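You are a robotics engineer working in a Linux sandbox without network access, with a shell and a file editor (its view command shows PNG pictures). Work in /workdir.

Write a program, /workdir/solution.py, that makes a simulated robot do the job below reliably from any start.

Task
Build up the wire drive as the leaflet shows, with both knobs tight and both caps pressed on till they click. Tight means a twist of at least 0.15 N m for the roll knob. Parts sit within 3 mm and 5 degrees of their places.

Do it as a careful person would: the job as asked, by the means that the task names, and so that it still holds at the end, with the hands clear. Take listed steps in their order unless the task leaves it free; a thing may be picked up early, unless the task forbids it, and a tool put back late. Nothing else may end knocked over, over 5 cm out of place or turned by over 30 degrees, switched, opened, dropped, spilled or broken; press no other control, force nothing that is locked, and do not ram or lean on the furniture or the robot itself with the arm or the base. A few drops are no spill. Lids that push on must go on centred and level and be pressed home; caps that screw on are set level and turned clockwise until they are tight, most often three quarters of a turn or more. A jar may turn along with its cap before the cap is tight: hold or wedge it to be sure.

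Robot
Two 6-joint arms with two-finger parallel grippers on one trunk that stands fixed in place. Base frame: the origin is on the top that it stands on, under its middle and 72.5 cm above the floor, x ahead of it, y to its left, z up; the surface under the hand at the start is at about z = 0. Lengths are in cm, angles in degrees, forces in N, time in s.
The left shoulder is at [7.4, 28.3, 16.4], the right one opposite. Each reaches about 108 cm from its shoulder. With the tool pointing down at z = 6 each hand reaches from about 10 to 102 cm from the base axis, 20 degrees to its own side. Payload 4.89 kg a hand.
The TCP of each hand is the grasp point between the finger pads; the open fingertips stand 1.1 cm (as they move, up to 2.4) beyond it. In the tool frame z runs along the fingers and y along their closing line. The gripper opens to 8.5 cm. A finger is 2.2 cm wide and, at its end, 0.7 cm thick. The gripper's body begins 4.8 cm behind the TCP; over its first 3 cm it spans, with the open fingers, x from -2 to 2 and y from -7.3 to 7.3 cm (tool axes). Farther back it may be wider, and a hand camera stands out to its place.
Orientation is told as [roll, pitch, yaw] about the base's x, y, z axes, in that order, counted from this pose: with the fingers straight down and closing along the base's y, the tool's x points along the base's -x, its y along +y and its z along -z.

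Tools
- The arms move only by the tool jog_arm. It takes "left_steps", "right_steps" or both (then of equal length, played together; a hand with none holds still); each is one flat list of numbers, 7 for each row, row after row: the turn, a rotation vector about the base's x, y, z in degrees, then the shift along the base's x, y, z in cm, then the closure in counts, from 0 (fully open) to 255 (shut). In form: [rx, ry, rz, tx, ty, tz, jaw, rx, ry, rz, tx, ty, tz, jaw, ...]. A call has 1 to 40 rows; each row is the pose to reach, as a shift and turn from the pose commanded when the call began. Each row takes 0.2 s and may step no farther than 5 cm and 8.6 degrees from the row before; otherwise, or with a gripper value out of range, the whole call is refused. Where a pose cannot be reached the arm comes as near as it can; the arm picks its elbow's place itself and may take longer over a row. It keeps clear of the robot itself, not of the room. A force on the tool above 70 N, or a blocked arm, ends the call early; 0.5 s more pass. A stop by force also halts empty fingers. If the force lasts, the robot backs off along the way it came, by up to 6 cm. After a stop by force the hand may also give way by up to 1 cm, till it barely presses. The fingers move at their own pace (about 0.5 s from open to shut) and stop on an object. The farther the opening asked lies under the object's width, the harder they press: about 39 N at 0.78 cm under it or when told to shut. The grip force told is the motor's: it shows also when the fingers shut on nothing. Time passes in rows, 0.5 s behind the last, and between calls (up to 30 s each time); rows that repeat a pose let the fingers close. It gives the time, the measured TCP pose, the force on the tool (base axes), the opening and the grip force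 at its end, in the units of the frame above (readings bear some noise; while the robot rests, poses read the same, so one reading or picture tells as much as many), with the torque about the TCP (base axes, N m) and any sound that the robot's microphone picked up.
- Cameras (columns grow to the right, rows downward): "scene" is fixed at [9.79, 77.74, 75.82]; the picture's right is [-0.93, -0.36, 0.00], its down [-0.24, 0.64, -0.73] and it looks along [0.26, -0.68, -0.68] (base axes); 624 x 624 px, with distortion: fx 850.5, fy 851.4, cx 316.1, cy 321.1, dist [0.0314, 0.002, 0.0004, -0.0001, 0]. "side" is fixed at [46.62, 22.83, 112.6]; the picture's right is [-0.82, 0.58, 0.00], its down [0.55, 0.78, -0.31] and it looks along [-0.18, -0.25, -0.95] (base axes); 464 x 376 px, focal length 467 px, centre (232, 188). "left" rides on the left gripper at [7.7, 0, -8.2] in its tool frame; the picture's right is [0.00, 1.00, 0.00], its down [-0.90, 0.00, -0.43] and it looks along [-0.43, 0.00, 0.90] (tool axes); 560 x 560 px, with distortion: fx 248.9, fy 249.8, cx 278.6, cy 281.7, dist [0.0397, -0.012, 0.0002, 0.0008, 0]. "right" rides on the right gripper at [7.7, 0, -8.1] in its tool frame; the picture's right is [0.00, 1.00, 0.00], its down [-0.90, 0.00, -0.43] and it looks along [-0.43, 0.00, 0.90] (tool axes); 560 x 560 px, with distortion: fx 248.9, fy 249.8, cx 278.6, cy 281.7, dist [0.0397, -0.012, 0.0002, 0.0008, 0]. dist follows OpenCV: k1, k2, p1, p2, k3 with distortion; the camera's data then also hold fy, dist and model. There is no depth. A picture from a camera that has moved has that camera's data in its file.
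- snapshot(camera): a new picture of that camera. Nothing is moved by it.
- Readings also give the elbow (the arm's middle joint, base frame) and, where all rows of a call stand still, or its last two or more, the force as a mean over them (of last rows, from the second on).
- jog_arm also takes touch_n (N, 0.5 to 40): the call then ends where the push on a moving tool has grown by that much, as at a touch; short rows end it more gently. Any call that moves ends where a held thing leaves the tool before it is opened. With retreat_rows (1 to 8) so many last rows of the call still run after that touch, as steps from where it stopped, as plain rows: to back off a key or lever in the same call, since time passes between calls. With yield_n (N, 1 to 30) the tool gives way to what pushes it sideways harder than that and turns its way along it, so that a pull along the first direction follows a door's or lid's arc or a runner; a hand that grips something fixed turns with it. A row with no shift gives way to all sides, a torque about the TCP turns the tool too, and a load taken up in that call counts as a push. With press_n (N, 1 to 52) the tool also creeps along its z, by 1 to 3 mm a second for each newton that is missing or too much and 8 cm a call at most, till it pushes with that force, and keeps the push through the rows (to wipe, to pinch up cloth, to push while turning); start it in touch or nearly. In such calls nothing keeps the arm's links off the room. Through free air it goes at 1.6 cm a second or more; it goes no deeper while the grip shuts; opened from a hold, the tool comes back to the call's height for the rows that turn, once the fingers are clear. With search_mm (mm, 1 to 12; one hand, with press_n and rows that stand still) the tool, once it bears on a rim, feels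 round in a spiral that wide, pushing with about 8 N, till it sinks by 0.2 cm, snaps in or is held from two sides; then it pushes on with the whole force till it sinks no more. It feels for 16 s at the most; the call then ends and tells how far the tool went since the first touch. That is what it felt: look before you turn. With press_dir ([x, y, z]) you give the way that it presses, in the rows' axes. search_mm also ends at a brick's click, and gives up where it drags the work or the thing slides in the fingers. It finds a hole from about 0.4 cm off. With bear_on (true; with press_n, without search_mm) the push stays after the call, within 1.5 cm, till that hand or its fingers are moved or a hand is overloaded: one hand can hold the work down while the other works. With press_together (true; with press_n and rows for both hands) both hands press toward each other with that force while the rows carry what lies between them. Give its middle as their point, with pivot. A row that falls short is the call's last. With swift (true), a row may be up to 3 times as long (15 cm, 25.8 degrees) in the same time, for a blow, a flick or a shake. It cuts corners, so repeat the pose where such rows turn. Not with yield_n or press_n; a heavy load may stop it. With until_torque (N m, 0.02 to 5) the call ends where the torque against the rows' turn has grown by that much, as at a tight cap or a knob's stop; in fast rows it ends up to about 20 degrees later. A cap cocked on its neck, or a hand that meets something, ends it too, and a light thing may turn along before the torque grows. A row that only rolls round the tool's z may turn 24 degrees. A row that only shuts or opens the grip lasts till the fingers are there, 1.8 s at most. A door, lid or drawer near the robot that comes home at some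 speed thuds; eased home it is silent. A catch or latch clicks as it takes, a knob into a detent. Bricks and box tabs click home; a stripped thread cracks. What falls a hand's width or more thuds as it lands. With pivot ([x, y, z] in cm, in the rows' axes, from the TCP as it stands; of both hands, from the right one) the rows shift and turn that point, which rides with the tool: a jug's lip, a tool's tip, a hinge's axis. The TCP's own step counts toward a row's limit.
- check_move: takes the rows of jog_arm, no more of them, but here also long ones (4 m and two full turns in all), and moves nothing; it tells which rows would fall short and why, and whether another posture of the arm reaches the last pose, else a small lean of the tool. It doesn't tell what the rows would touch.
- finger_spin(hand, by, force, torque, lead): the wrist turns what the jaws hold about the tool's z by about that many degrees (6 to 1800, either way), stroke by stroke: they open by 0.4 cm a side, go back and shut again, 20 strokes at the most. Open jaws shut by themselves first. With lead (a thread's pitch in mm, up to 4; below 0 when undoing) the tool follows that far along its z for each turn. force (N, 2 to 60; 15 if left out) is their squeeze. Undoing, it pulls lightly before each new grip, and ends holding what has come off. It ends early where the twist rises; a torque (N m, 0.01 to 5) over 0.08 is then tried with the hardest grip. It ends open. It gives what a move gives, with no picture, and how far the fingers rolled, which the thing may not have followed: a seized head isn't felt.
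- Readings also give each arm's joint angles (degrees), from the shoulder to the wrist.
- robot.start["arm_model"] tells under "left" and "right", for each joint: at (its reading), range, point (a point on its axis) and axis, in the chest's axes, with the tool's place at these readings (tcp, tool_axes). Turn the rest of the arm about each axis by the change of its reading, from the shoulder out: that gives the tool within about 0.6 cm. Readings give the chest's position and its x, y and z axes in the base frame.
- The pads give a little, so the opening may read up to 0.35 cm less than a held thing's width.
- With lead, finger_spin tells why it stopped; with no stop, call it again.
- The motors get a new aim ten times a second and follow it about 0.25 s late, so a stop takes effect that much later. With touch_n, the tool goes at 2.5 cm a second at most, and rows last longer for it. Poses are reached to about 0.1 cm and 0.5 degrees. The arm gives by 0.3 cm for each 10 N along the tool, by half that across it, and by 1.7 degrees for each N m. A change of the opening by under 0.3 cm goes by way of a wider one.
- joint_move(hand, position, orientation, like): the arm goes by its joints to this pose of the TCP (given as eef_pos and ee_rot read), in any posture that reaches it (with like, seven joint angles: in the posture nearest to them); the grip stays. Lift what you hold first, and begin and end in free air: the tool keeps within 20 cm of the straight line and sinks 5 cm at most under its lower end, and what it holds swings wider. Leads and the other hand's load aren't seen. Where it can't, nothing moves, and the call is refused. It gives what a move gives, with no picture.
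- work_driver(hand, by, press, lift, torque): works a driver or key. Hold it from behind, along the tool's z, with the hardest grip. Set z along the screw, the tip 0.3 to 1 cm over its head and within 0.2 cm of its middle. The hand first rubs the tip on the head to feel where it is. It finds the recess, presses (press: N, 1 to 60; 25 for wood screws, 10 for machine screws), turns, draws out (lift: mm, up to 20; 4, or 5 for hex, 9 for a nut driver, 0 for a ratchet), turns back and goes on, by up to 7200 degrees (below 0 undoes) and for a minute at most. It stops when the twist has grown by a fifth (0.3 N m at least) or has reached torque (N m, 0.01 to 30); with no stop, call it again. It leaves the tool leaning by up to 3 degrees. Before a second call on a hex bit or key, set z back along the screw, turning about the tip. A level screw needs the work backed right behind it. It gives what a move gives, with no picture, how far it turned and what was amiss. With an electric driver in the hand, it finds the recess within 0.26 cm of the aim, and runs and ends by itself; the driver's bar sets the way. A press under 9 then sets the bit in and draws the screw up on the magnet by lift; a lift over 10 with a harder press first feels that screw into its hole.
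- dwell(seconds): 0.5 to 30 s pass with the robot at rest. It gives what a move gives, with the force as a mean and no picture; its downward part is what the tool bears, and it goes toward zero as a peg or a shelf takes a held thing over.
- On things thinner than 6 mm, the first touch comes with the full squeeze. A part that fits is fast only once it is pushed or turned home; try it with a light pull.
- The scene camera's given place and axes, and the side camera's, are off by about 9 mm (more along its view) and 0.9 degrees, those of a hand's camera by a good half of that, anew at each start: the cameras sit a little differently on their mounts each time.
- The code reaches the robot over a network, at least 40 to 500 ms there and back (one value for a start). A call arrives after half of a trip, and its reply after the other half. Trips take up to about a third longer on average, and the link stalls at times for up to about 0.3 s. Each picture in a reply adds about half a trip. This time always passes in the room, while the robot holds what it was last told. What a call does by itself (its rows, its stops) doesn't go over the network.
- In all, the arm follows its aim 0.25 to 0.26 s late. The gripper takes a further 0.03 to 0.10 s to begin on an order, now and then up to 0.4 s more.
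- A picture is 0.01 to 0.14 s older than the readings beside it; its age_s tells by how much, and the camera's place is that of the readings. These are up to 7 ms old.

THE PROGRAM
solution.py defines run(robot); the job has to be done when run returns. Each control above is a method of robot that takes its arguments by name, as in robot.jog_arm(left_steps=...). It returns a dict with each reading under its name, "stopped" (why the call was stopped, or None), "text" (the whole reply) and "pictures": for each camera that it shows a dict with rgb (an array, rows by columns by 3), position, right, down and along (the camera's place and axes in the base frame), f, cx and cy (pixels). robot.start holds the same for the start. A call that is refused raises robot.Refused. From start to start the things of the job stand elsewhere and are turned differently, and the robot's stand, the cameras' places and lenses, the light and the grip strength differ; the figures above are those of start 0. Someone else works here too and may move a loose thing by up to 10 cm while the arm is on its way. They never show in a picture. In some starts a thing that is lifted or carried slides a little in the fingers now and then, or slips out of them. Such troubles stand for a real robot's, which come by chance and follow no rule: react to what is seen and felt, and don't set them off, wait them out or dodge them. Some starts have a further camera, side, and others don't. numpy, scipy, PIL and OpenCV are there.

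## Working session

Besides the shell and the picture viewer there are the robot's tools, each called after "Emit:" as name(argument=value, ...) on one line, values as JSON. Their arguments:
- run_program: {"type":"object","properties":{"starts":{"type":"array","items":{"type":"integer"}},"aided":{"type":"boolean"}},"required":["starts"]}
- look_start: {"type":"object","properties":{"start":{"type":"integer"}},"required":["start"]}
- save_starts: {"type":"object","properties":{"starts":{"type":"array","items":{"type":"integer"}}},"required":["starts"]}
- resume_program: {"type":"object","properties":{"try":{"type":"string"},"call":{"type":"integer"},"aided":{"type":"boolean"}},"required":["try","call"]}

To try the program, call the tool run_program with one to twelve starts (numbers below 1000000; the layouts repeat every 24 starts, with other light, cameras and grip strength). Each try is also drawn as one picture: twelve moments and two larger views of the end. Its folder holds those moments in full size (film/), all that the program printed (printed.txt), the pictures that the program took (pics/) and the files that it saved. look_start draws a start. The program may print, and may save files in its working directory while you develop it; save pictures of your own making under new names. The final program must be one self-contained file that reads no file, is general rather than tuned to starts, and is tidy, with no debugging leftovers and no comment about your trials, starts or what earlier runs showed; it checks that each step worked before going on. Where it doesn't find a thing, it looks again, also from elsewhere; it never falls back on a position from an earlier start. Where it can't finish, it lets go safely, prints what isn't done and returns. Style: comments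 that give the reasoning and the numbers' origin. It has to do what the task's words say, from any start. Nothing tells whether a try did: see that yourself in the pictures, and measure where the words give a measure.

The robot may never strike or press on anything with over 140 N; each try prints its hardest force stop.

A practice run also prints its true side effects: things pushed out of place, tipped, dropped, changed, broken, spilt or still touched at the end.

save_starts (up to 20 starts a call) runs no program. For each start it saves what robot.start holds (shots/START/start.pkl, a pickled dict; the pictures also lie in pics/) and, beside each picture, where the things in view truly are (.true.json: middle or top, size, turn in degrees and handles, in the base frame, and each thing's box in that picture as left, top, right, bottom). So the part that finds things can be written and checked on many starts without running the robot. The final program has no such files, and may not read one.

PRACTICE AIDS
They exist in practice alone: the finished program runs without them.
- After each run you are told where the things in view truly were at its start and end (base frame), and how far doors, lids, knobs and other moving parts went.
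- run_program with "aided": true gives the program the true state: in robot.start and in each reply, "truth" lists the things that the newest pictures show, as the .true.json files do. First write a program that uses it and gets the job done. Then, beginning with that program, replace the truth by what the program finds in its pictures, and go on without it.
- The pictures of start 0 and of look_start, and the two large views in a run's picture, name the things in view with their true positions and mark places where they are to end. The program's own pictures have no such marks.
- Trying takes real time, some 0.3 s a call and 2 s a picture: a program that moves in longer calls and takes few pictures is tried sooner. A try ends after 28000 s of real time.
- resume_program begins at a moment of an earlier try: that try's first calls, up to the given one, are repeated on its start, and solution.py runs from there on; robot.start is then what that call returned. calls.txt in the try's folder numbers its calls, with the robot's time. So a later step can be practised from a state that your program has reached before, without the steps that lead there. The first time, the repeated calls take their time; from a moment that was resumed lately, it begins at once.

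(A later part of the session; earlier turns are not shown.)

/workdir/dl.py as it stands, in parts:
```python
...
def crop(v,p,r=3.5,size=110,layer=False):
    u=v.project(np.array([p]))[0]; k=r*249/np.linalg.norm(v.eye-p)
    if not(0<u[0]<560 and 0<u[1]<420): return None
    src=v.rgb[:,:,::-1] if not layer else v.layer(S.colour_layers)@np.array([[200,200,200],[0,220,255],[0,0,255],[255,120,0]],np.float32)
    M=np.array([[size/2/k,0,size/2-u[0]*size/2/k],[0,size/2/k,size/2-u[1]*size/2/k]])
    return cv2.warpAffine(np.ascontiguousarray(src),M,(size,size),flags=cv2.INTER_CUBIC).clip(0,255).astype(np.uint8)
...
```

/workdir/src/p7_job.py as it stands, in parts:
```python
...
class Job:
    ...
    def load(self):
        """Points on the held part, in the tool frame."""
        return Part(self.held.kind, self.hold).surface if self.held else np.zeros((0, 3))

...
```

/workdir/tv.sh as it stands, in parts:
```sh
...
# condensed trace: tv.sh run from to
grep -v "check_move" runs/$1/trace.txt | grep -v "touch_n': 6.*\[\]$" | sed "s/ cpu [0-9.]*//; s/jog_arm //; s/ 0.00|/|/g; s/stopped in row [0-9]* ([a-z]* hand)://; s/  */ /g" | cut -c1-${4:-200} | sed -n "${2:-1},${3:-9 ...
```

View /tmp/m.png

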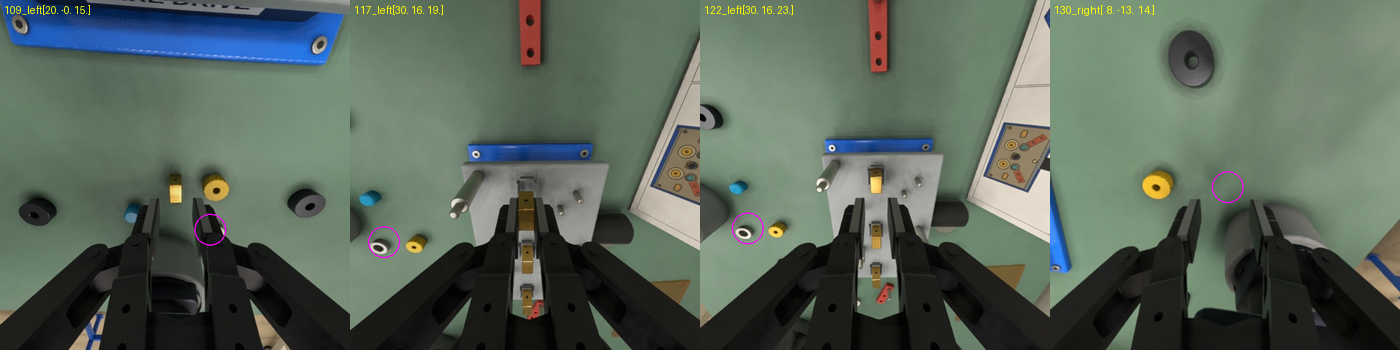

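Emit:
run_program(starts=[1060,1061,1062,1063,1064,1065,1066,1067,1068,1069,1070,1071])

```text
start 1060: the program ran to its end; ended at 1026 s after 369 calls; force stops 0; side effects: none; picture: runs/056_start1060/film.png
truly, at the start (base frame, cm): wire guide middle [9.1, 12.6, 1.2], turned 112.0 degrees; wire guide middle [44.8, 9.8, 1.2], turned 25.0 degrees; wire guide middle [13.3, -13.9, 1.2], turned -58.0 degrees; roll spacer middle [29.0, 8.8, 0.4], turned -105.0 degrees; drive roll middle [36.9, 22.1, 0.6], turned -102.0 degrees; pressure arm middle [35.0, 34.3, 1.5], turned -14.0 degrees; pressure roll middle [36.7, 14.9, 0.6], turned 104.0 degrees; roll spacer middle [29.4, -31.3, 0.4], turned -14.0 degrees; drive roll middle [48.0, -16.1, 0.6], turned -142.0 degrees; pressure arm middle [17.9, -24.8, 1.5], turned 113.0 degrees; pressure roll middle [12.5, -0.9, 0.6], turned 150.0 degrees; drive guard middle [52.8, -29.2, 1.4], turned 3.0 degrees; roll knob middle [48.5, 5.7, 0.8], turned 61.0 degrees; axle cap middle [21.6, 8.1, 0.7], turned -70.0 degrees; roll knob middle [50.6, -5.1, 0.8], turned 164.0 degrees; axle cap middle [25.4, 1.0, 0.7], turned 55.0 degrees
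truly, at the end (base frame, cm): wire guide middle [35.0, -13.0, 7.2], turned 90.0 degrees; wire guide middle [35.0, 3.0, 7.2], turned 90.0 degrees; wire guide middle [35.0, -5.0, 7.2], turned -90.0 degrees; roll spacer middle [33.0, -1.4, 6.4], turned -170.0 degrees; drive roll middle [33.0, -8.7, 7.4], turned -90.0 degrees; pressure arm middle [38.1, -10.6, 7.5], turned -50.0 degrees; pressure roll middle [36.6, -8.7, 7.4], turned 103.0 degrees; roll spacer middle [33.0, -8.6, 6.4], turned 44.0 degrees; drive roll middle [33.0, -1.3, 7.4], turned -90.0 degrees; pressure arm middle [38.2, 0.6, 7.5], turned 50.0 degrees; pressure roll middle [36.6, -1.3, 7.4], turned 136.0 degrees; drive guard middle [35.6, -5.0, 12.0], turned -90.0 degrees; roll knob middle [33.0, -8.7, 8.8], turned 16.0 degrees; axle cap middle [36.5, -8.7, 8.7], turned -63.0 degrees; roll knob middle [33.0, -1.3, 8.8], turned 159.0 degrees; axle cap middle [36.6, -1.3, 8.7], turned 55.0 degrees
The wire drive is built up.

start 1061: the program ran to its end; ended at 988 s after 387 calls; force stops 0; side effects: none; picture: runs/056_start1061/film.png
truly, at the start (base frame, cm): wire guide middle [51.4, -14.8, 1.2], turned 28.0 degrees; wire guide middle [39.3, 10.6, 1.2], turned -8.0 degrees; wire guide middle [39.7, -31.6, 1.2], turned 99.0 degrees; roll spacer middle [21.0, 19.6, 0.4], turned 30.0 degrees; drive roll middle [41.0, 23.4, 0.6], turned -75.0 degrees; pressure arm middle [20.1, -1.7, 1.5], turned -45.0 degrees; pressure roll middle [46.3, 8.4, 0.6], turned -17.0 degrees; roll spacer middle [18.5, -26.2, 0.4], turned 83.0 degrees; drive roll middle [10.1, -6.9, 0.6], turned 134.0 degrees; pressure arm middle [29.6, -21.5, 1.5], turned 65.0 degrees; pressure roll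 middle [28.8, -32.9, 0.6], turned -5.0 degrees; drive guard middle [53.3, -33.3, 1.4], turned 110.0 degrees; roll knob middle [34.3, 11.4, 0.8], turned 85.0 degrees; axle cap middle [28.1, 15.2, 0.7], turned -73.0 degrees; roll knob middle [18.0, -32.4, 0.8], turned 161.0 degrees; axle cap middle [38.7, -19.5, 0.7], turned 55.0 degrees
truly, at the end (base frame, cm): wire guide middle [35.0, -13.0, 7.2], turned 90.0 degrees; wire guide middle [35.0, 3.0, 7.2], turned -90.0 degrees; wire guide middle [35.0, -5.0, 7.2], turned 90.0 degrees; roll spacer middle [33.0, -8.8, 6.4], turned 0.0 degrees; drive roll middle [33.0, -8.7, 7.4], turned -90.0 degrees; pressure arm middle [38.2, -10.5, 7.5], turned -50.0 degrees; pressure roll middle [36.6, -8.6, 7.4], turned -27.0 degrees; roll spacer middle [33.0, -1.3, 6.4], turned 158.0 degrees; drive roll middle [33.0, -1.3, 7.4], turned -180.0 degrees; pressure arm middle [38.2, 0.6, 7.5], turned 51.0 degrees; pressure roll middle [36.6, -1.4, 7.4], turned 28.0 degrees; drive guard middle [35.7, -5.0, 12.0], turned -90.0 degrees; roll knob middle [33.0, -8.7, 8.8], turned 48.0 degrees; axle cap middle [36.6, -1.4, 8.7], turned -73.0 degrees; roll knob middle [33.0, -1.3, 8.8], turned -175.0 degrees; axle cap middle [36.6, -8.6, 8.7], turned 125.0 degrees
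The wire drive is built up.

start 1062: the program ran to its end; ended at 929 s after 366 calls; force stops 0; side effects: none; picture: runs/056_start1062/film.png
truly, at the start (base frame, cm): wire guide middle [39.4, -30.1, 1.2], turned 98.0 degrees; wire guide middle [29.2, 22.2, 1.2], turned -151.0 degrees; wire guide middle [36.8, 2.3, 1.2], turned 148.0 degrees; roll spacer middle [17.9, -6.4, 0.4], turned -76.0 degrees; drive roll middle [28.6, 11.7, 0.6], turned -17.0 degrees; pressure arm middle [11.3, 13.2, 1.5], turned -102.0 degrees; pressure roll middle [38.3, 7.5, 0.6], turned 40.0 degrees; roll spacer middle [23.3, -6.6, 0.4], turned -83.0 degrees; drive roll middle [8.1, -5.5, 0.6], turned -75.0 degrees; pressure arm middle [38.9, -45.4, 1.5], turned -85.0 degrees; pressure roll middle [32.4, -29.0, 0.6], turned -62.0 degrees; drive guard middle [59.3, -35.3, 1.4], turned 137.0 degrees; roll knob middle [24.7, 22.0, 0.8], turned 91.0 degrees; axle cap middle [27.8, 4.5, 0.7], turned 16.0 degrees; roll knob middle [47.6, 3.5, 0.8], turned -107.0 degrees; axle cap middle [55.8, -14.1, 0.7], turned 141.0 degrees
truly, at the end (base frame, cm): wire guide middle [35.0, -18.0, 7.2], turned 90.0 degrees; wire guide middle [35.0, -10.0, 7.2], turned 90.0 degrees; wire guide middle [35.0, -2.0, 7.2], turned 89.0 degrees; roll spacer middle [33.0, -13.7, 6.4], turned -76.0 degrees; drive roll middle [33.0, -13.7, 7.4], turned 0.0 degrees; pressure arm middle [38.2, -4.4, 7.5], turned 50.0 degrees; pressure roll middle [36.5, -6.3, 7.4], turned 69.0 degrees; roll spacer middle [33.0, -6.2, 6.4], turned -36.0 degrees; drive roll middle [32.9, -6.3, 7.4], turned -180.0 degrees; pressure arm middle [38.2, -15.6, 7.5], turned -49.0 degrees; pressure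 roll middle [36.6, -13.8, 7.4], turned -51.0 degrees; drive guard middle [35.6, -10.0, 12.0], turned -90.0 degrees; roll knob middle [33.0, -13.7, 8.8], turned 38.0 degrees; axle cap middle [36.6, -13.7, 8.7], turned 17.0 degrees; roll knob middle [33.0, -6.3, 8.8], turned -144.0 degrees; axle cap middle [36.6, -6.3, 8.7], turned 159.0 degrees
The wire drive is built up.

start 1063: the program ran to its end; ended at 929 s after 411 calls; force stops 0; side effects: none; picture: runs/056_start1063/film.png
truly, at the start (base frame, cm): wire guide middle [11.5, -22.9, 1.2], turned -98.0 degrees; wire guide middle [27.3, -24.4, 1.2], turned 108.0 degrees; wire guide middle [32.5, 21.1, 1.2], turned -86.0 degrees; roll spacer middle [37.1, 31.4, 0.4], turned -43.0 degrees; drive roll middle [19.6, 30.2, 0.6], turned 19.0 degrees; pressure arm middle [28.3, 27.5, 1.5], turned -171.0 degrees; pressure roll middle [42.4, 38.6, 0.6], turned 16.0 degrees; roll spacer middle [24.2, 17.4, 0.4], turned 61.0 degrees; drive roll middle [15.6, 12.6, 0.6], turned 21.0 degrees; pressure arm middle [30.3, -14.4, 1.5], turned -74.0 degrees; pressure roll middle [20.2, 2.1, 0.6], turned -35.0 degrees; drive guard middle [51.7, -9.3, 1.4], turned 81.0 degrees; roll knob middle [32.1, 36.5, 0.8], turned 50.0 degrees; axle cap middle [8.7, 17.1, 0.7], turned -87.0 degrees; roll knob middle [16.9, -12.7, 0.8], turned -5.0 degrees; axle cap middle [20.4, -32.6, 0.7], turned -125.0 degrees
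truly, at the end (base frame, cm): wire guide middle [35.0, 13.0, 7.2], turned -90.0 degrees; wire guide middle [35.0, 5.1, 7.2], turned 90.0 degrees; wire guide middle [35.0, -3.0, 7.2], turned -90.0 degrees; roll spacer middle [33.0, 8.7, 6.4], turned -104.0 degrees; drive roll middle [33.0, 8.7, 7.4], turned 0.0 degrees; pressure arm middle [38.2, 10.7, 7.5], turned 50.0 degrees; pressure roll middle [36.6, 1.3, 7.4], turned -29.0 degrees; roll spacer middle [33.0, 1.3, 6.4], turned 45.0 degrees; drive roll middle [32.9, 1.3, 7.4], turned 89.0 degrees; pressure arm middle [38.2, -0.6, 7.5], turned -50.0 degrees; pressure roll middle [36.6, 8.8, 7.4], turned 1.0 degrees; drive guard middle [35.6, 5.1, 12.0], turned -90.0 degrees; roll knob middle [33.0, 1.3, 8.8], turned -29.0 degrees; axle cap middle [36.6, 1.3, 8.7], turned -69.0 degrees; roll knob middle [33.0, 8.7, 8.8], turned -24.0 degrees; axle cap middle [36.6, 8.7, 8.7], turned -95.0 degrees
The wire drive is built up.

start 1064: the program ran to its end; ended at 1056 s after 389 calls; force stops 0; side effects: none; picture: runs/056_start1064/film.png
truly, at the start (base frame, cm): wire guide middle [2.8, 16.4, 1.2], turned -97.0 degrees; wire guide middle [13.8, 6.4, 1.2], turned -177.0 degrees; wire guide middle [29.9, -10.9, 1.2], turned 30.0 degrees; roll spacer middle [32.8, 41.8, 0.4], turned 118.0 degrees; drive roll middle [31.5, 20.9, 0.6], turned -26.0 degrees; pressure arm middle [8.5, 23.6, 1.5], turned 56.0 degrees; pressure roll middle [40.2, 38.9, 0.6], turned 134.0 degrees; roll spacer middle [47.2, 0.4, 0.4], turned -15.0 degrees; drive roll middle [21.3, -7.9, 0.6], turned -172.0 degrees; pressure arm middle [36.5, -29.9, 1.5], turned 77.0 degrees; pressure roll middle [15.4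, 13.0, 0.6], turned -96.0 degrees; drive guard middle [59.3, -15.4, 1.4], turned 162.0 degrees; roll knob middle [23.1, 24.8, 0.8], turned 144.0 degrees; axle cap middle [30.6, 31.9, 0.7], turned 68.0 degrees; roll knob middle [39.8, -14.5, 0.8], turned -17.0 degrees; axle cap middle [39.0, -10.2, 0.7], turned 27.0 degrees
truly, at the end (base frame, cm): wire guide middle [35.0, -3.0, 7.2], turned -91.0 degrees; wire guide middle [35.0, 5.0, 7.2], turned -90.0 degrees; wire guide middle [35.0, 13.0, 7.2], turned 90.0 degrees; roll spacer middle [32.9, 1.3, 6.4], turned 39.0 degrees; drive roll middle [32.9, 8.7, 7.4], turned -92.0 degrees; pressure arm middle [38.2, 10.6, 7.5], turned 51.0 degrees; pressure roll middle [36.5, 1.3, 7.4], turned 90.0 degrees; roll spacer middle [33.0, 8.7, 6.4], turned -104.0 degrees; drive roll middle [33.0, 1.3, 7.4], turned -180.0 degrees; pressure arm middle [38.1, -0.6, 7.5], turned -50.0 degrees; pressure roll middle [36.7, 8.7, 7.4], turned -39.0 degrees; drive guard middle [35.6, 5.0, 12.0], turned -90.0 degrees; roll knob middle [33.0, 8.7, 8.8], turned 107.0 degrees; axle cap middle [36.7, 8.7, 8.7], turned 37.0 degrees; roll knob middle [33.0, 1.3, 8.8], turned -11.0 degrees; axle cap middle [36.5, 1.3, 8.7], turned 95.0 degrees
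The wire drive is built up.

start 1065: the program ran to its end; ended at 1146 s after 510 calls; force stops 0; side effects: none; picture: runs/056_start1065/film.png
truly, at the start (base frame, cm): wire guide middle [42.7, 9.1, 1.2], turned -3.0 degrees; wire guide middle [38.0, 22.3, 1.2], turned -63.0 degrees; roll spacer middle [21.2, 24.0, 0.4], turned 50.0 degrees; drive roll middle [24.8, 29.6, 0.6], turned 4.0 degrees; pressure arm middle [13.5, 12.6, 1.5], turned 94.0 degrees; pressure roll middle [32.6, 15.2, 0.6], turned 138.0 degrees; roll spacer middle [24.9, -15.9, 0.4], turned -121.0 degrees; drive roll middle [10.7, 1.7, 0.6], turned 52.0 degrees; pressure arm middle [4.8, -21.7, 1.5], turned 170.0 degrees; pressure roll middle [17.9, -15.7, 0.6], turned 60.0 degrees; drive guard middle [54.7, -26.6, 1.4], turned 126.0 degrees; roll knob middle [44.0, -7.6, 0.8], turned 37.0 degrees; axle cap middle [17.3, -6.5, 0.7], turned -101.0 degrees; roll knob middle [57.1, -3.6, 0.8], turned 63.0 degrees; axle cap middle [36.0, -22.8, 0.7], turned 151.0 degrees; wire drive leaflet middle [56.6, 24.5, 13.3], turned -93.0 degrees
truly, at the end (base frame, cm): wire guide middle [30.0, 8.0, 7.2], turned -90.0 degrees; wire guide middle [30.0, -8.0, 7.2], turned -90.0 degrees; wire guide middle [30.0, 0.0, 7.2], turned 90.0 degrees; roll spacer middle [28.0, 3.6, 6.4], turned 19.0 degrees; drive roll middle [28.0, 3.7, 7.4], turned 1.0 degrees; pressure arm middle [33.2, -5.6, 7.5], turned -50.0 degrees; pressure roll middle [31.6, 3.7, 7.4], turned 62.0 degrees; roll spacer middle [28.0, -3.7, 6.4], turned -106.0 degrees; drive roll middle [28.0, -3.7, 7.4], turned 90.0 degrees; pressure arm middle [33.2, 5.6, 7.5], turned 50.0 degrees; pressure roll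 middle [31.6, -3.7, 7.4], turned 45.0 degrees; drive guard middle [30.6, 0.0, 12.0], turned -90.0 degrees; roll knob middle [28.0, -3.7, 8.8], turned 25.0 degrees; axle cap middle [31.6, 3.7, 8.7], turned -180.0 degrees
Trouble: the left arm did not get through: stopped in row 7 (left hand): the held thing left the tool; the commanded pose is now the measured one.
The wire drive is built up.

start 1066: the program ran to its end; ended at 1163 s after 422 calls; force stops 0; side effects: none; picture: runs/056_start1066/film.png
truly, at the start (base frame, cm): wire guide middle [33.8, 21.3, 1.2], turned -96.0 degrees; wire guide middle [23.3, -29.9, 1.2], turned -82.0 degrees; wire guide middle [42.8, -16.9, 1.2], turned 160.0 degrees; roll spacer middle [17.9, -0.4, 0.4], turned 41.0 degrees; drive roll middle [7.4, 17.6, 0.6], turned -19.0 degrees; pressure arm middle [24.8, 10.4, 1.5], turned -145.0 degrees; pressure roll middle [14.5, 7.2, 0.6], turned -179.0 degrees; roll spacer middle [23.2, -38.5, 0.4], turned 154.0 degrees; drive roll middle [15.8, -36.7, 0.6], turned 11.0 degrees; pressure arm middle [7.0, -14.3, 1.5], turned -66.0 degrees; pressure roll middle [51.0, -16.9, 0.6], turned 130.0 degrees; drive guard middle [51.5, -33.1, 1.4], turned -19.0 degrees; roll knob middle [14.1, -18.1, 0.8], turned 157.0 degrees; axle cap middle [14.5, -5.6, 0.7], turned -167.0 degrees; roll knob middle [36.8, -38.8, 0.8], turned 162.0 degrees; axle cap middle [30.9, -24.4, 0.7], turned 51.0 degrees
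truly, at the end (base frame, cm): wire guide middle [30.0, -10.0, 7.2], turned -90.0 degrees; wire guide middle [30.0, -2.0, 7.2], turned -90.0 degrees; wire guide middle [30.0, -18.0, 7.2], turned 90.0 degrees; roll spacer middle [27.9, -13.8, 6.4], turned 12.0 degrees; drive roll middle [27.9, -13.7, 7.4], turned 0.0 degrees; pressure arm middle [33.1, -4.3, 7.5], turned 49.0 degrees; pressure roll middle [31.6, -13.7, 7.4], turned -150.0 degrees; roll spacer middle [28.0, -6.3, 6.4], turned -116.0 degrees; drive roll middle [28.0, -6.3, 7.4], turned 0.0 degrees; pressure arm middle [33.2, -15.6, 7.5], turned -50.0 degrees; pressure roll middle [31.5, -6.2, 7.4], turned 130.0 degrees; drive guard middle [30.6, -10.0, 12.0], turned -90.0 degrees; roll knob middle [28.0, -6.3, 8.8], turned 135.0 degrees; axle cap middle [31.6, -13.7, 8.7], turned 154.0 degrees; roll knob middle [28.0, -13.7, 8.8], turned -176.0 degrees; axle cap middle [31.5, -6.2, 8.7], turned 118.0 degrees
The wire drive is built up.

start 1067: the program ran to its end; ended at 1020 s after 414 calls; force stops 0; side effects: none; picture: runs/056_start1067/film.png
truly, at the start (base frame, cm): wire guide middle [27.1, 1.6, 1.2], turned -109.0 degrees; wire guide middle [37.2, -0.4, 1.2], turned -10.0 degrees; wire guide middle [31.2, -42.7, 1.2], turned -47.0 degrees; roll spacer middle [11.6, -19.9, 0.4], turned 10.0 degrees; drive roll middle [40.8, 9.0, 0.6], turned -79.0 degrees; pressure arm middle [33.3, 7.6, 1.5], turned 37.0 degrees; pressure roll middle [23.6, 14.7, 0.6], turned -104.0 degrees; roll spacer middle [48.9, -22.4, 0.4], turned 123.0 degrees; drive roll middle [8.6, -29.1, 0.6], turned 139.0 degrees; pressure arm middle [17.4, -31.1, 1.5], turned -177.0 degrees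; pressure roll middle [42.5, -24.4, 0.6], turned 102.0 degrees; drive guard middle [48.7, -41.5, 1.4], turned 143.0 degrees; roll knob middle [23.0, 20.5, 0.8], turned 146.0 degrees; axle cap middle [42.2, -19.6, 0.7], turned 106.0 degrees; roll knob middle [19.3, -11.8, 0.8], turned -169.0 degrees; axle cap middle [19.7, -20.2, 0.7], turned -169.0 degrees
truly, at the end (base frame, cm): wire guide middle [30.0, -15.0, 7.2], turned -90.0 degrees; wire guide middle [30.0, -23.0, 7.2], turned -90.0 degrees; wire guide middle [30.0, -7.0, 7.2], turned 90.0 degrees; roll spacer middle [28.1, -11.3, 6.4], turned 39.0 degrees; drive roll middle [28.0, -18.7, 7.4], turned -91.0 degrees; pressure arm middle [33.2, -20.6, 7.5], turned -51.0 degrees; pressure roll middle [31.6, -11.4, 7.4], turned -87.0 degrees; roll spacer middle [28.0, -18.7, 6.4], turned 153.0 degrees; drive roll middle [28.0, -11.3, 7.4], turned 180.0 degrees; pressure arm middle [33.1, -9.4, 7.5], turned 51.0 degrees; pressure roll middle [31.7, -18.7, 7.4], turned 123.0 degrees; drive guard middle [30.6, -14.9, 12.0], turned -90.0 degrees; roll knob middle [28.0, -11.3, 8.8], turned 80.0 degrees; axle cap middle [31.6, -11.4, 8.7], turned 107.0 degrees; roll knob middle [28.0, -18.7, 8.8], turned 146.0 degrees; axle cap middle [31.7, -18.7, 8.7], turned -170.0 degrees
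The wire drive is built up.

start 1068: the program ran to its end; ended at 985 s after 398 calls; force stops 0; side effects: none; picture: runs/056_start1068/film.png
truly, at the start (base frame, cm): wire guide middle [46.1, 8.7, 1.2], turned 97.0 degrees; wire guide middle [16.5, 21.1, 1.2], turned 152.0 degrees; wire guide middle [19.3, -9.8, 1.2], turned -99.0 degrees; roll spacer middle [30.1, -31.9, 0.4], turned 54.0 degrees; drive roll middle [39.9, 20.1, 0.6], turned 56.0 degrees; pressure arm middle [13.9, -2.3, 1.5], turned 65.0 degrees; pressure roll middle [35.7, 9.7, 0.6], turned -54.0 degrees; roll spacer middle [8.3, -24.8, 0.4], turned -82.0 degrees; drive roll middle [24.7, -42.7, 0.6], turned 36.0 degrees; pressure arm middle [37.9, -46.4, 1.5], turned -139.0 degrees; pressure roll middle [46.6, -30.0, 0.6], turned 88.0 degrees; drive guard middle [57.8, -46.7, 1.4], turned -151.0 degrees; roll knob middle [41.5, 1.1, 0.8], turned 19.0 degrees; axle cap middle [23.8, 1.7, 0.7], turned -12.0 degrees; roll knob middle [31.9, -40.0, 0.8], turned 26.0 degrees; axle cap middle [24.3, -31.1, 0.7], turned 67.0 degrees
truly, at the end (base frame, cm): wire guide middle [35.0, -15.0, 7.2], turned 90.0 degrees; wire guide middle [35.0, -7.0, 7.2], turned 90.0 degrees; wire guide middle [35.0, -23.0, 7.2], turned -90.0 degrees; roll spacer middle [33.1, -18.7, 6.4], turned 85.0 degrees; drive roll middle [33.0, -18.7, 7.4], turned 0.0 degrees; pressure arm middle [38.2, -9.4, 7.5], turned 50.0 degrees; pressure roll middle [36.6, -18.7, 7.4], turned -61.0 degrees; drive roll middle [33.0, -11.3, 7.4], turned 90.0 degrees; pressure arm middle [38.2, -20.7, 7.5], turned -50.0 degrees; pressure roll middle [36.6, -11.3, 7.4], turned 119.0 degrees; drive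 guard middle [35.7, -15.0, 12.0], turned -90.0 degrees; roll knob middle [33.0, -11.3, 8.8], turned -23.0 degrees; axle cap middle [36.6, -18.7, 8.7], turned 1.0 degrees; roll knob middle [33.0, -18.7, 8.8], turned 50.0 degrees; axle cap middle [36.6, -11.3, 8.7], turned 83.0 degrees
The wire drive is built up.

start 1069: the program ran to its end; ended at 1283 s after 540 calls; force stops 0; side effects: none; picture: runs/056_start1069/film.png
truly, at the start (base frame, cm): wire guide middle [4.6, -12.4, 1.2], turned -82.0 degrees; wire guide middle [3.9, 11.2, 1.2], turned -27.0 degrees; wire guide middle [19.8, -3.9, 1.2], turned -108.0 degrees; roll spacer middle [21.3, 10.2, 0.4], turned 107.0 degrees; drive roll middle [47.0, 2.0, 0.6], turned 6.0 degrees; pressure arm middle [40.5, 26.3, 1.5], turned 35.0 degrees; pressure roll middle [36.7, 12.7, 0.6], turned -18.0 degrees; roll spacer middle [45.3, -18.9, 0.4], turned 28.0 degrees; drive roll middle [25.6, -42.0, 0.6], turned 18.0 degrees; pressure arm middle [22.7, -10.7, 1.5], turned 109.0 degrees; pressure roll middle [38.7, -27.4, 0.6], turned -55.0 degrees; drive guard middle [55.1, -34.2, 1.4], turned 60.0 degrees; roll knob middle [39.3, 20.2, 0.8], turned -50.0 degrees; axle cap middle [28.6, 7.4, 0.7], turned 132.0 degrees; roll knob middle [36.0, -21.5, 0.8], turned -33.0 degrees; axle cap middle [32.8, -27.7, 0.7], turned 19.0 degrees
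truly, at the end (base frame, cm): wire guide middle [35.0, 3.0, 7.2], turned -90.0 degrees; wire guide middle [35.0, -5.0, 7.2], turned -90.0 degrees; wire guide middle [35.0, -13.0, 7.2], turned -91.0 degrees; roll spacer middle [33.0, -8.7, 6.4], turned 89.0 degrees; drive roll middle [33.0, -1.3, 7.4], turned 0.0 degrees; pressure arm middle [38.2, -10.6, 7.5], turned -50.0 degrees; pressure roll middle [36.6, -1.3, 7.4], turned 22.0 degrees; roll spacer middle [33.0, -1.3, 6.4], turned 58.0 degrees; drive roll middle [33.0, -8.7, 7.4], turned 94.0 degrees; pressure arm middle [38.2, 0.6, 7.5], turned 51.0 degrees; pressure roll middle [36.6, -8.7, 7.4], turned -51.0 degrees; drive guard middle [35.6, -5.0, 12.0], turned -90.0 degrees; roll knob middle [33.0, -1.3, 8.8], turned -99.0 degrees; axle cap middle [36.6, -1.4, 8.7], turned 139.0 degrees; roll knob middle [33.0, -8.7, 8.8], turned -31.0 degrees; axle cap middle [36.5, -8.7, 8.7], turned 41.0 degrees
Trouble: the drive roll has slid in the fingers.
Trouble: the drive roll does not go home.
The wire drive is built up.

start 1070: the program ran to its end; ended at 1933 s after 876 calls; force stops 0; side effects: none; picture: runs/056_start1070/film.png
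truly, at the start (base frame, cm): wire guide middle [8.7, -27.1, 1.2], turned -34.0 degrees; wire guide middle [22.8, 14.9, 1.2], turned -120.0 degrees; wire guide middle [46.1, -15.3, 1.2], turned 177.0 degrees; roll spacer middle [18.8, 17.6, 0.4], turned 91.0 degrees; drive roll middle [3.7, 8.8, 0.6], turned -160.0 degrees; pressure arm middle [38.1, 9.2, 1.5], turned 129.0 degrees; pressure roll middle [30.1, 15.2, 0.6], turned 139.0 degrees; roll spacer middle [10.5, 2.9, 0.4], turned 156.0 degrees; drive roll middle [52.2, -18.7, 0.6], turned -94.0 degrees; pressure arm middle [21.8, -41.3, 1.5], turned 157.0 degrees; pressure roll middle [10.3, -7.2, 0.6], turned 157.0 degrees; drive guard middle [42.4, -37.0, 1.4], turned 0.0 degrees; roll knob middle [30.6, 32.0, 0.8], turned -144.0 degrees; axle cap middle [17.7, 3.1, 0.7], turned -102.0 degrees; roll knob middle [4.6, -21.6, 0.8], turned 72.0 degrees; axle cap middle [41.7, -0.6, 0.7], turned -95.0 degrees
truly, at the end (base frame, cm): wire guide middle [30.0, 3.0, 7.2], turned -90.0 degrees; wire guide middle [30.0, -5.0, 7.2], turned -89.0 degrees; wire guide middle [30.0, -13.0, 7.2], turned -90.0 degrees; drive roll middle [28.0, -8.7, 7.4], turned -91.0 degrees; pressure arm middle [33.2, 0.5, 7.5], turned 51.0 degrees; pressure roll middle [31.6, -8.7, 7.4], turned 133.0 degrees; roll spacer middle [28.0, -1.3, 6.4], turned -177.0 degrees; drive roll middle [28.0, -1.3, 7.4], turned -90.0 degrees; pressure arm middle [33.2, -10.6, 7.5], turned -51.0 degrees; pressure roll middle [31.6, -1.4, 7.4], turned 97.0 degrees; drive guard middle [30.6, -4.9, 12.0], turned -90.0 degrees; roll knob middle [28.0, -8.7, 8.8], turned 137.0 degrees; axle cap middle [31.6, -8.7, 8.7], turned -94.0 degrees; roll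 knob middle [28.0, -1.3, 8.8], turned 17.0 degrees; axle cap middle [31.6, -1.4, 8.7], turned 52.0 degrees
Trouble: the wire guide has slid in the fingers.
Trouble: the fingers did not get hold of the axle cap: they touched something on the way down.
Trouble: the right arm did not get through: stopped in row 14 (right hand): the held thing left the tool; the commanded pose is now the measured one.
Trouble: no axle cap is to be seen within reach.
Trouble: the drive guard has slid in the fingers.
The wire drive is built up.

start 1071: the program ran to its end; ended at 1004 s after 409 calls; force stops 0; side effects: none; picture: runs/056_start1071/film.png
truly, at the start (base frame, cm): wire guide middle [32.3, 18.6, 1.2], turned 151.0 degrees; wire guide middle [14.6, -19.4, 1.2], turned -110.0 degrees; wire guide middle [8.9, 5.3, 1.2], turned 45.0 degrees; roll spacer middle [36.5, 15.7, 0.4], turned -178.0 degrees; drive roll middle [13.5, 15.8, 0.6], turned -1.0 degrees; pressure arm middle [26.0, 31.6, 1.5], turned -120.0 degrees; pressure roll middle [34.8, 34.7, 0.6], turned 152.0 degrees; roll spacer middle [40.7, -5.3, 0.4], turned 71.0 degrees; drive roll middle [22.6, 18.8, 0.6], turned -176.0 degrees; pressure arm middle [32.6, -31.0, 1.5], turned -81.0 degrees; pressure roll middle [47.8, -11.6, 0.6], turned 41.0 degrees; drive guard middle [51.6, -28.9, 1.4], turned -164.0 degrees; roll knob middle [19.8, 12.1, 0.8], turned 173.0 degrees; axle cap middle [42.3, 15.1, 0.7], turned -36.0 degrees; roll knob middle [16.8, 3.5, 0.8], turned -127.0 degrees; axle cap middle [20.4, -26.5, 0.7], turned -147.0 degrees
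truly, at the end (base frame, cm): wire guide middle [30.0, -8.0, 7.2], turned 90.0 degrees; wire guide middle [30.0, 8.0, 7.2], turned -91.0 degrees; wire guide middle [30.0, 0.0, 7.2], turned 90.0 degrees; roll spacer middle [28.0, -3.8, 6.4], turned 151.0 degrees; drive roll middle [28.0, -3.7, 7.4], turned 0.0 degrees; pressure arm middle [33.2, 5.6, 7.5], turned 50.0 degrees; pressure roll middle [31.6, -3.6, 7.4], turned 122.0 degrees; roll spacer middle [28.0, 3.7, 6.4], turned 132.0 degrees; drive roll middle [28.0, 3.7, 7.4], turned 179.0 degrees; pressure arm middle [33.2, -5.6, 7.5], turned -50.0 degrees; pressure roll middle [31.6, 3.7, 7.4], turned 31.0 degrees; drive guard middle [30.6, 0.0, 12.0], turned -90.0 degrees; roll knob middle [28.0, -3.7, 8.8], turned 151.0 degrees; axle cap middle [31.6, 3.7, 8.7], turned -58.0 degrees; roll knob middle [28.0, 3.7, 8.8], turned -137.0 degrees; axle cap middle [31.6, -3.6, 8.7], turned -163.0 degrees
The wire drive is built up.
```

```bash
cd /workdir && python - <<'E'
import json,glob,numpy as np
from PIL import Image, ImageDraw
cases={'055_start1056':(30,0),'056_start1065':(30,0),'056_start1068':(35,-15),'056_start1070':(30,-5)}
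W=Image.new('RGB',(1400,1400))
for j,(run,(x,y)) in enumerate(cases.items()):
    R=f'runs/{run}/pics/'
    good=[]
    for f in sorted(glob.glob(R+'*.json')):
        if 'scene' in f or 'side' in f: continue
        d=json.load(open(f))
        p=np.array(d['position']);r=np.array(d['right']);dn=np.array(d['down']);a=np.array(d['along'])
        q=np.array([x,y,8])-p; z=q@a
        if z<1 or np.linalg.norm(q)>24: continue
        u=d['cx']+d['f']*(q@r)/z; v=d['cy']+d['f']*(q@dn)/z
        if 80<u<480 and 80<v<480: good.append((f,u,v,d['f']*9/z))
    print(run,len(good),len(glob.glob(R+'*.png')))
    for k,(f,u,v,h) in enumerate(good[-5:-1] if len(good)>4 else good):
        im=Image.open(f[:-5]+'.png').convert('RGB').crop((int(u-h),int(v-h),int(u+h),int(v+h))).resize((350,350),Image.LANCZOS)
        ImageDraw.Draw(im).text((4,4),run[-4:]+' '+f[len(R):-5],fill=(255,255,0))
        W.paste(im,(350*k,350*j))
W.save('/tmp/m.png')
E
```

```text
055_start1056 34 67
056_start1065 41 99
056_start1068 34 68
056_start1070 56 171
```

View /tmp/m.png

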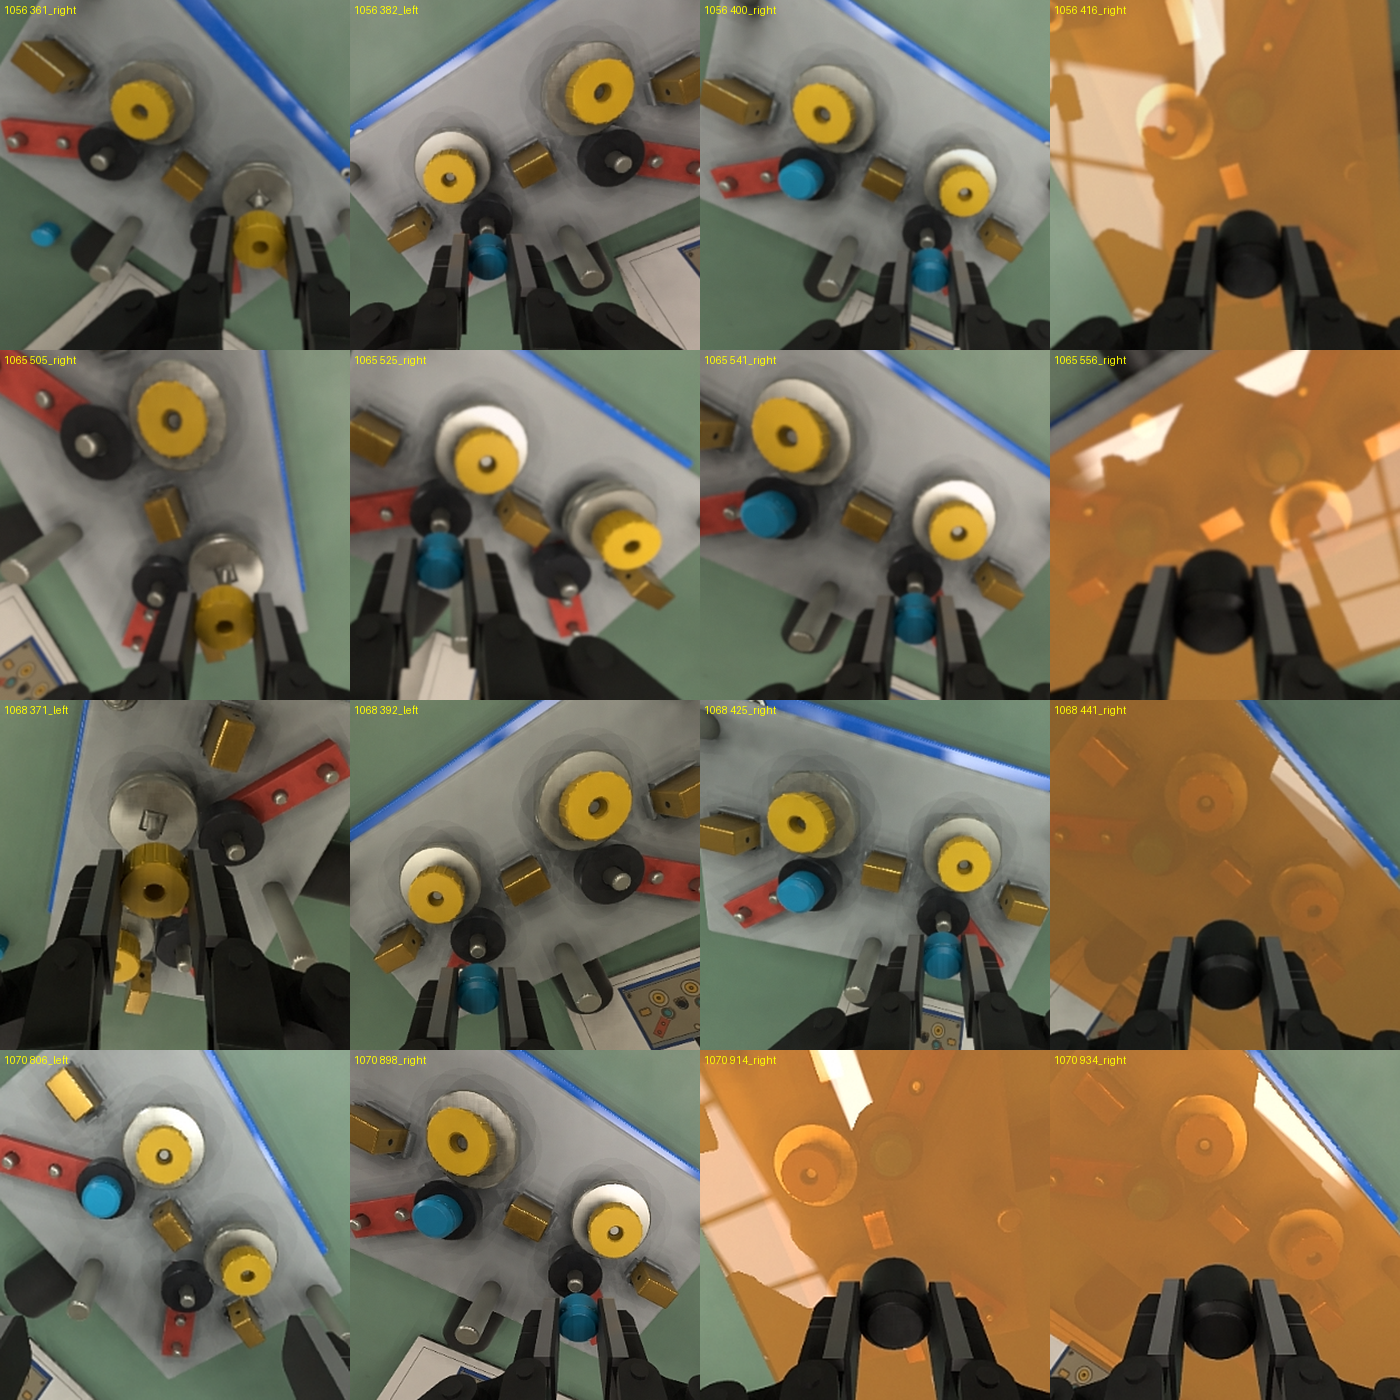

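```bash
cd /workdir && cmp solution.py runs/056_start1071/solution.py && cmp solution.py runs/055_start1048/solution.py && echo same; grep -n -E "^(import|from) " solution.py; grep -n -i -E "truth|print\(|open\(|np\.(save|load)|imwrite|TODO|XXX" solution.py; echo ---; grep -n -i -E "(#|\"\"\").*(trial|earlier run|practice|start [0-9]|seed|layout)" solution.py; echo ---; cat runs/05[56]_start10[4-7]*/printed.txt | sed 's/in row [0-9]* ([a-z]* hand)//; s/the \(left\|right\) arm/an arm/' | sort | uniq -c | sort -rn | cut -c1-170
```

```text
same
5:from collections import Counter
6:from dataclasses import dataclass, replace
7:from functools import lru_cache
8:from itertools import islice, product
10:import cv2
11:import numpy as np
12:from scipy.spatial.transform import Rotation
1776:                print(f'Trouble: {why}.')
1785:                print(f'Trouble: {why}.')
1801:    print('Not done, still to be put in: ' + ', '.join(left) if left else 'The wire drive is built up.')
---
---
     23 The wire drive is built up.
      9 Trouble: no roll spacer is to be seen within reach.
      5 Trouble: an arm did not get through: stopped : the held thing left the tool; the commanded pose is now the measured one.
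      1 Trouble: the wire guide has slid in the fingers.
      1 Trouble: the wire guide does not go home.
      1 Trouble: the fingers did not get hold of the axle cap: they touched something on the way down.
      1 Trouble: the drive roll has slid in the fingers.
      1 Trouble: the drive roll does not go home.
      1 Trouble: the drive guard has slid in the fingers.
      1 Trouble: no axle cap is to be seen within reach.
      1 Trouble: an arm did not get through: out of reach.
      1 Trouble: a roll spacer is not where it was.
      1 Trouble: a drive roll is not where it was.
      1 Not done, still to be put in: roll spacer, pressure arm, pressure arm, drive roll, drive roll, pressure roll, pressure roll, roll knob, roll knob, axle cap, axle 
```

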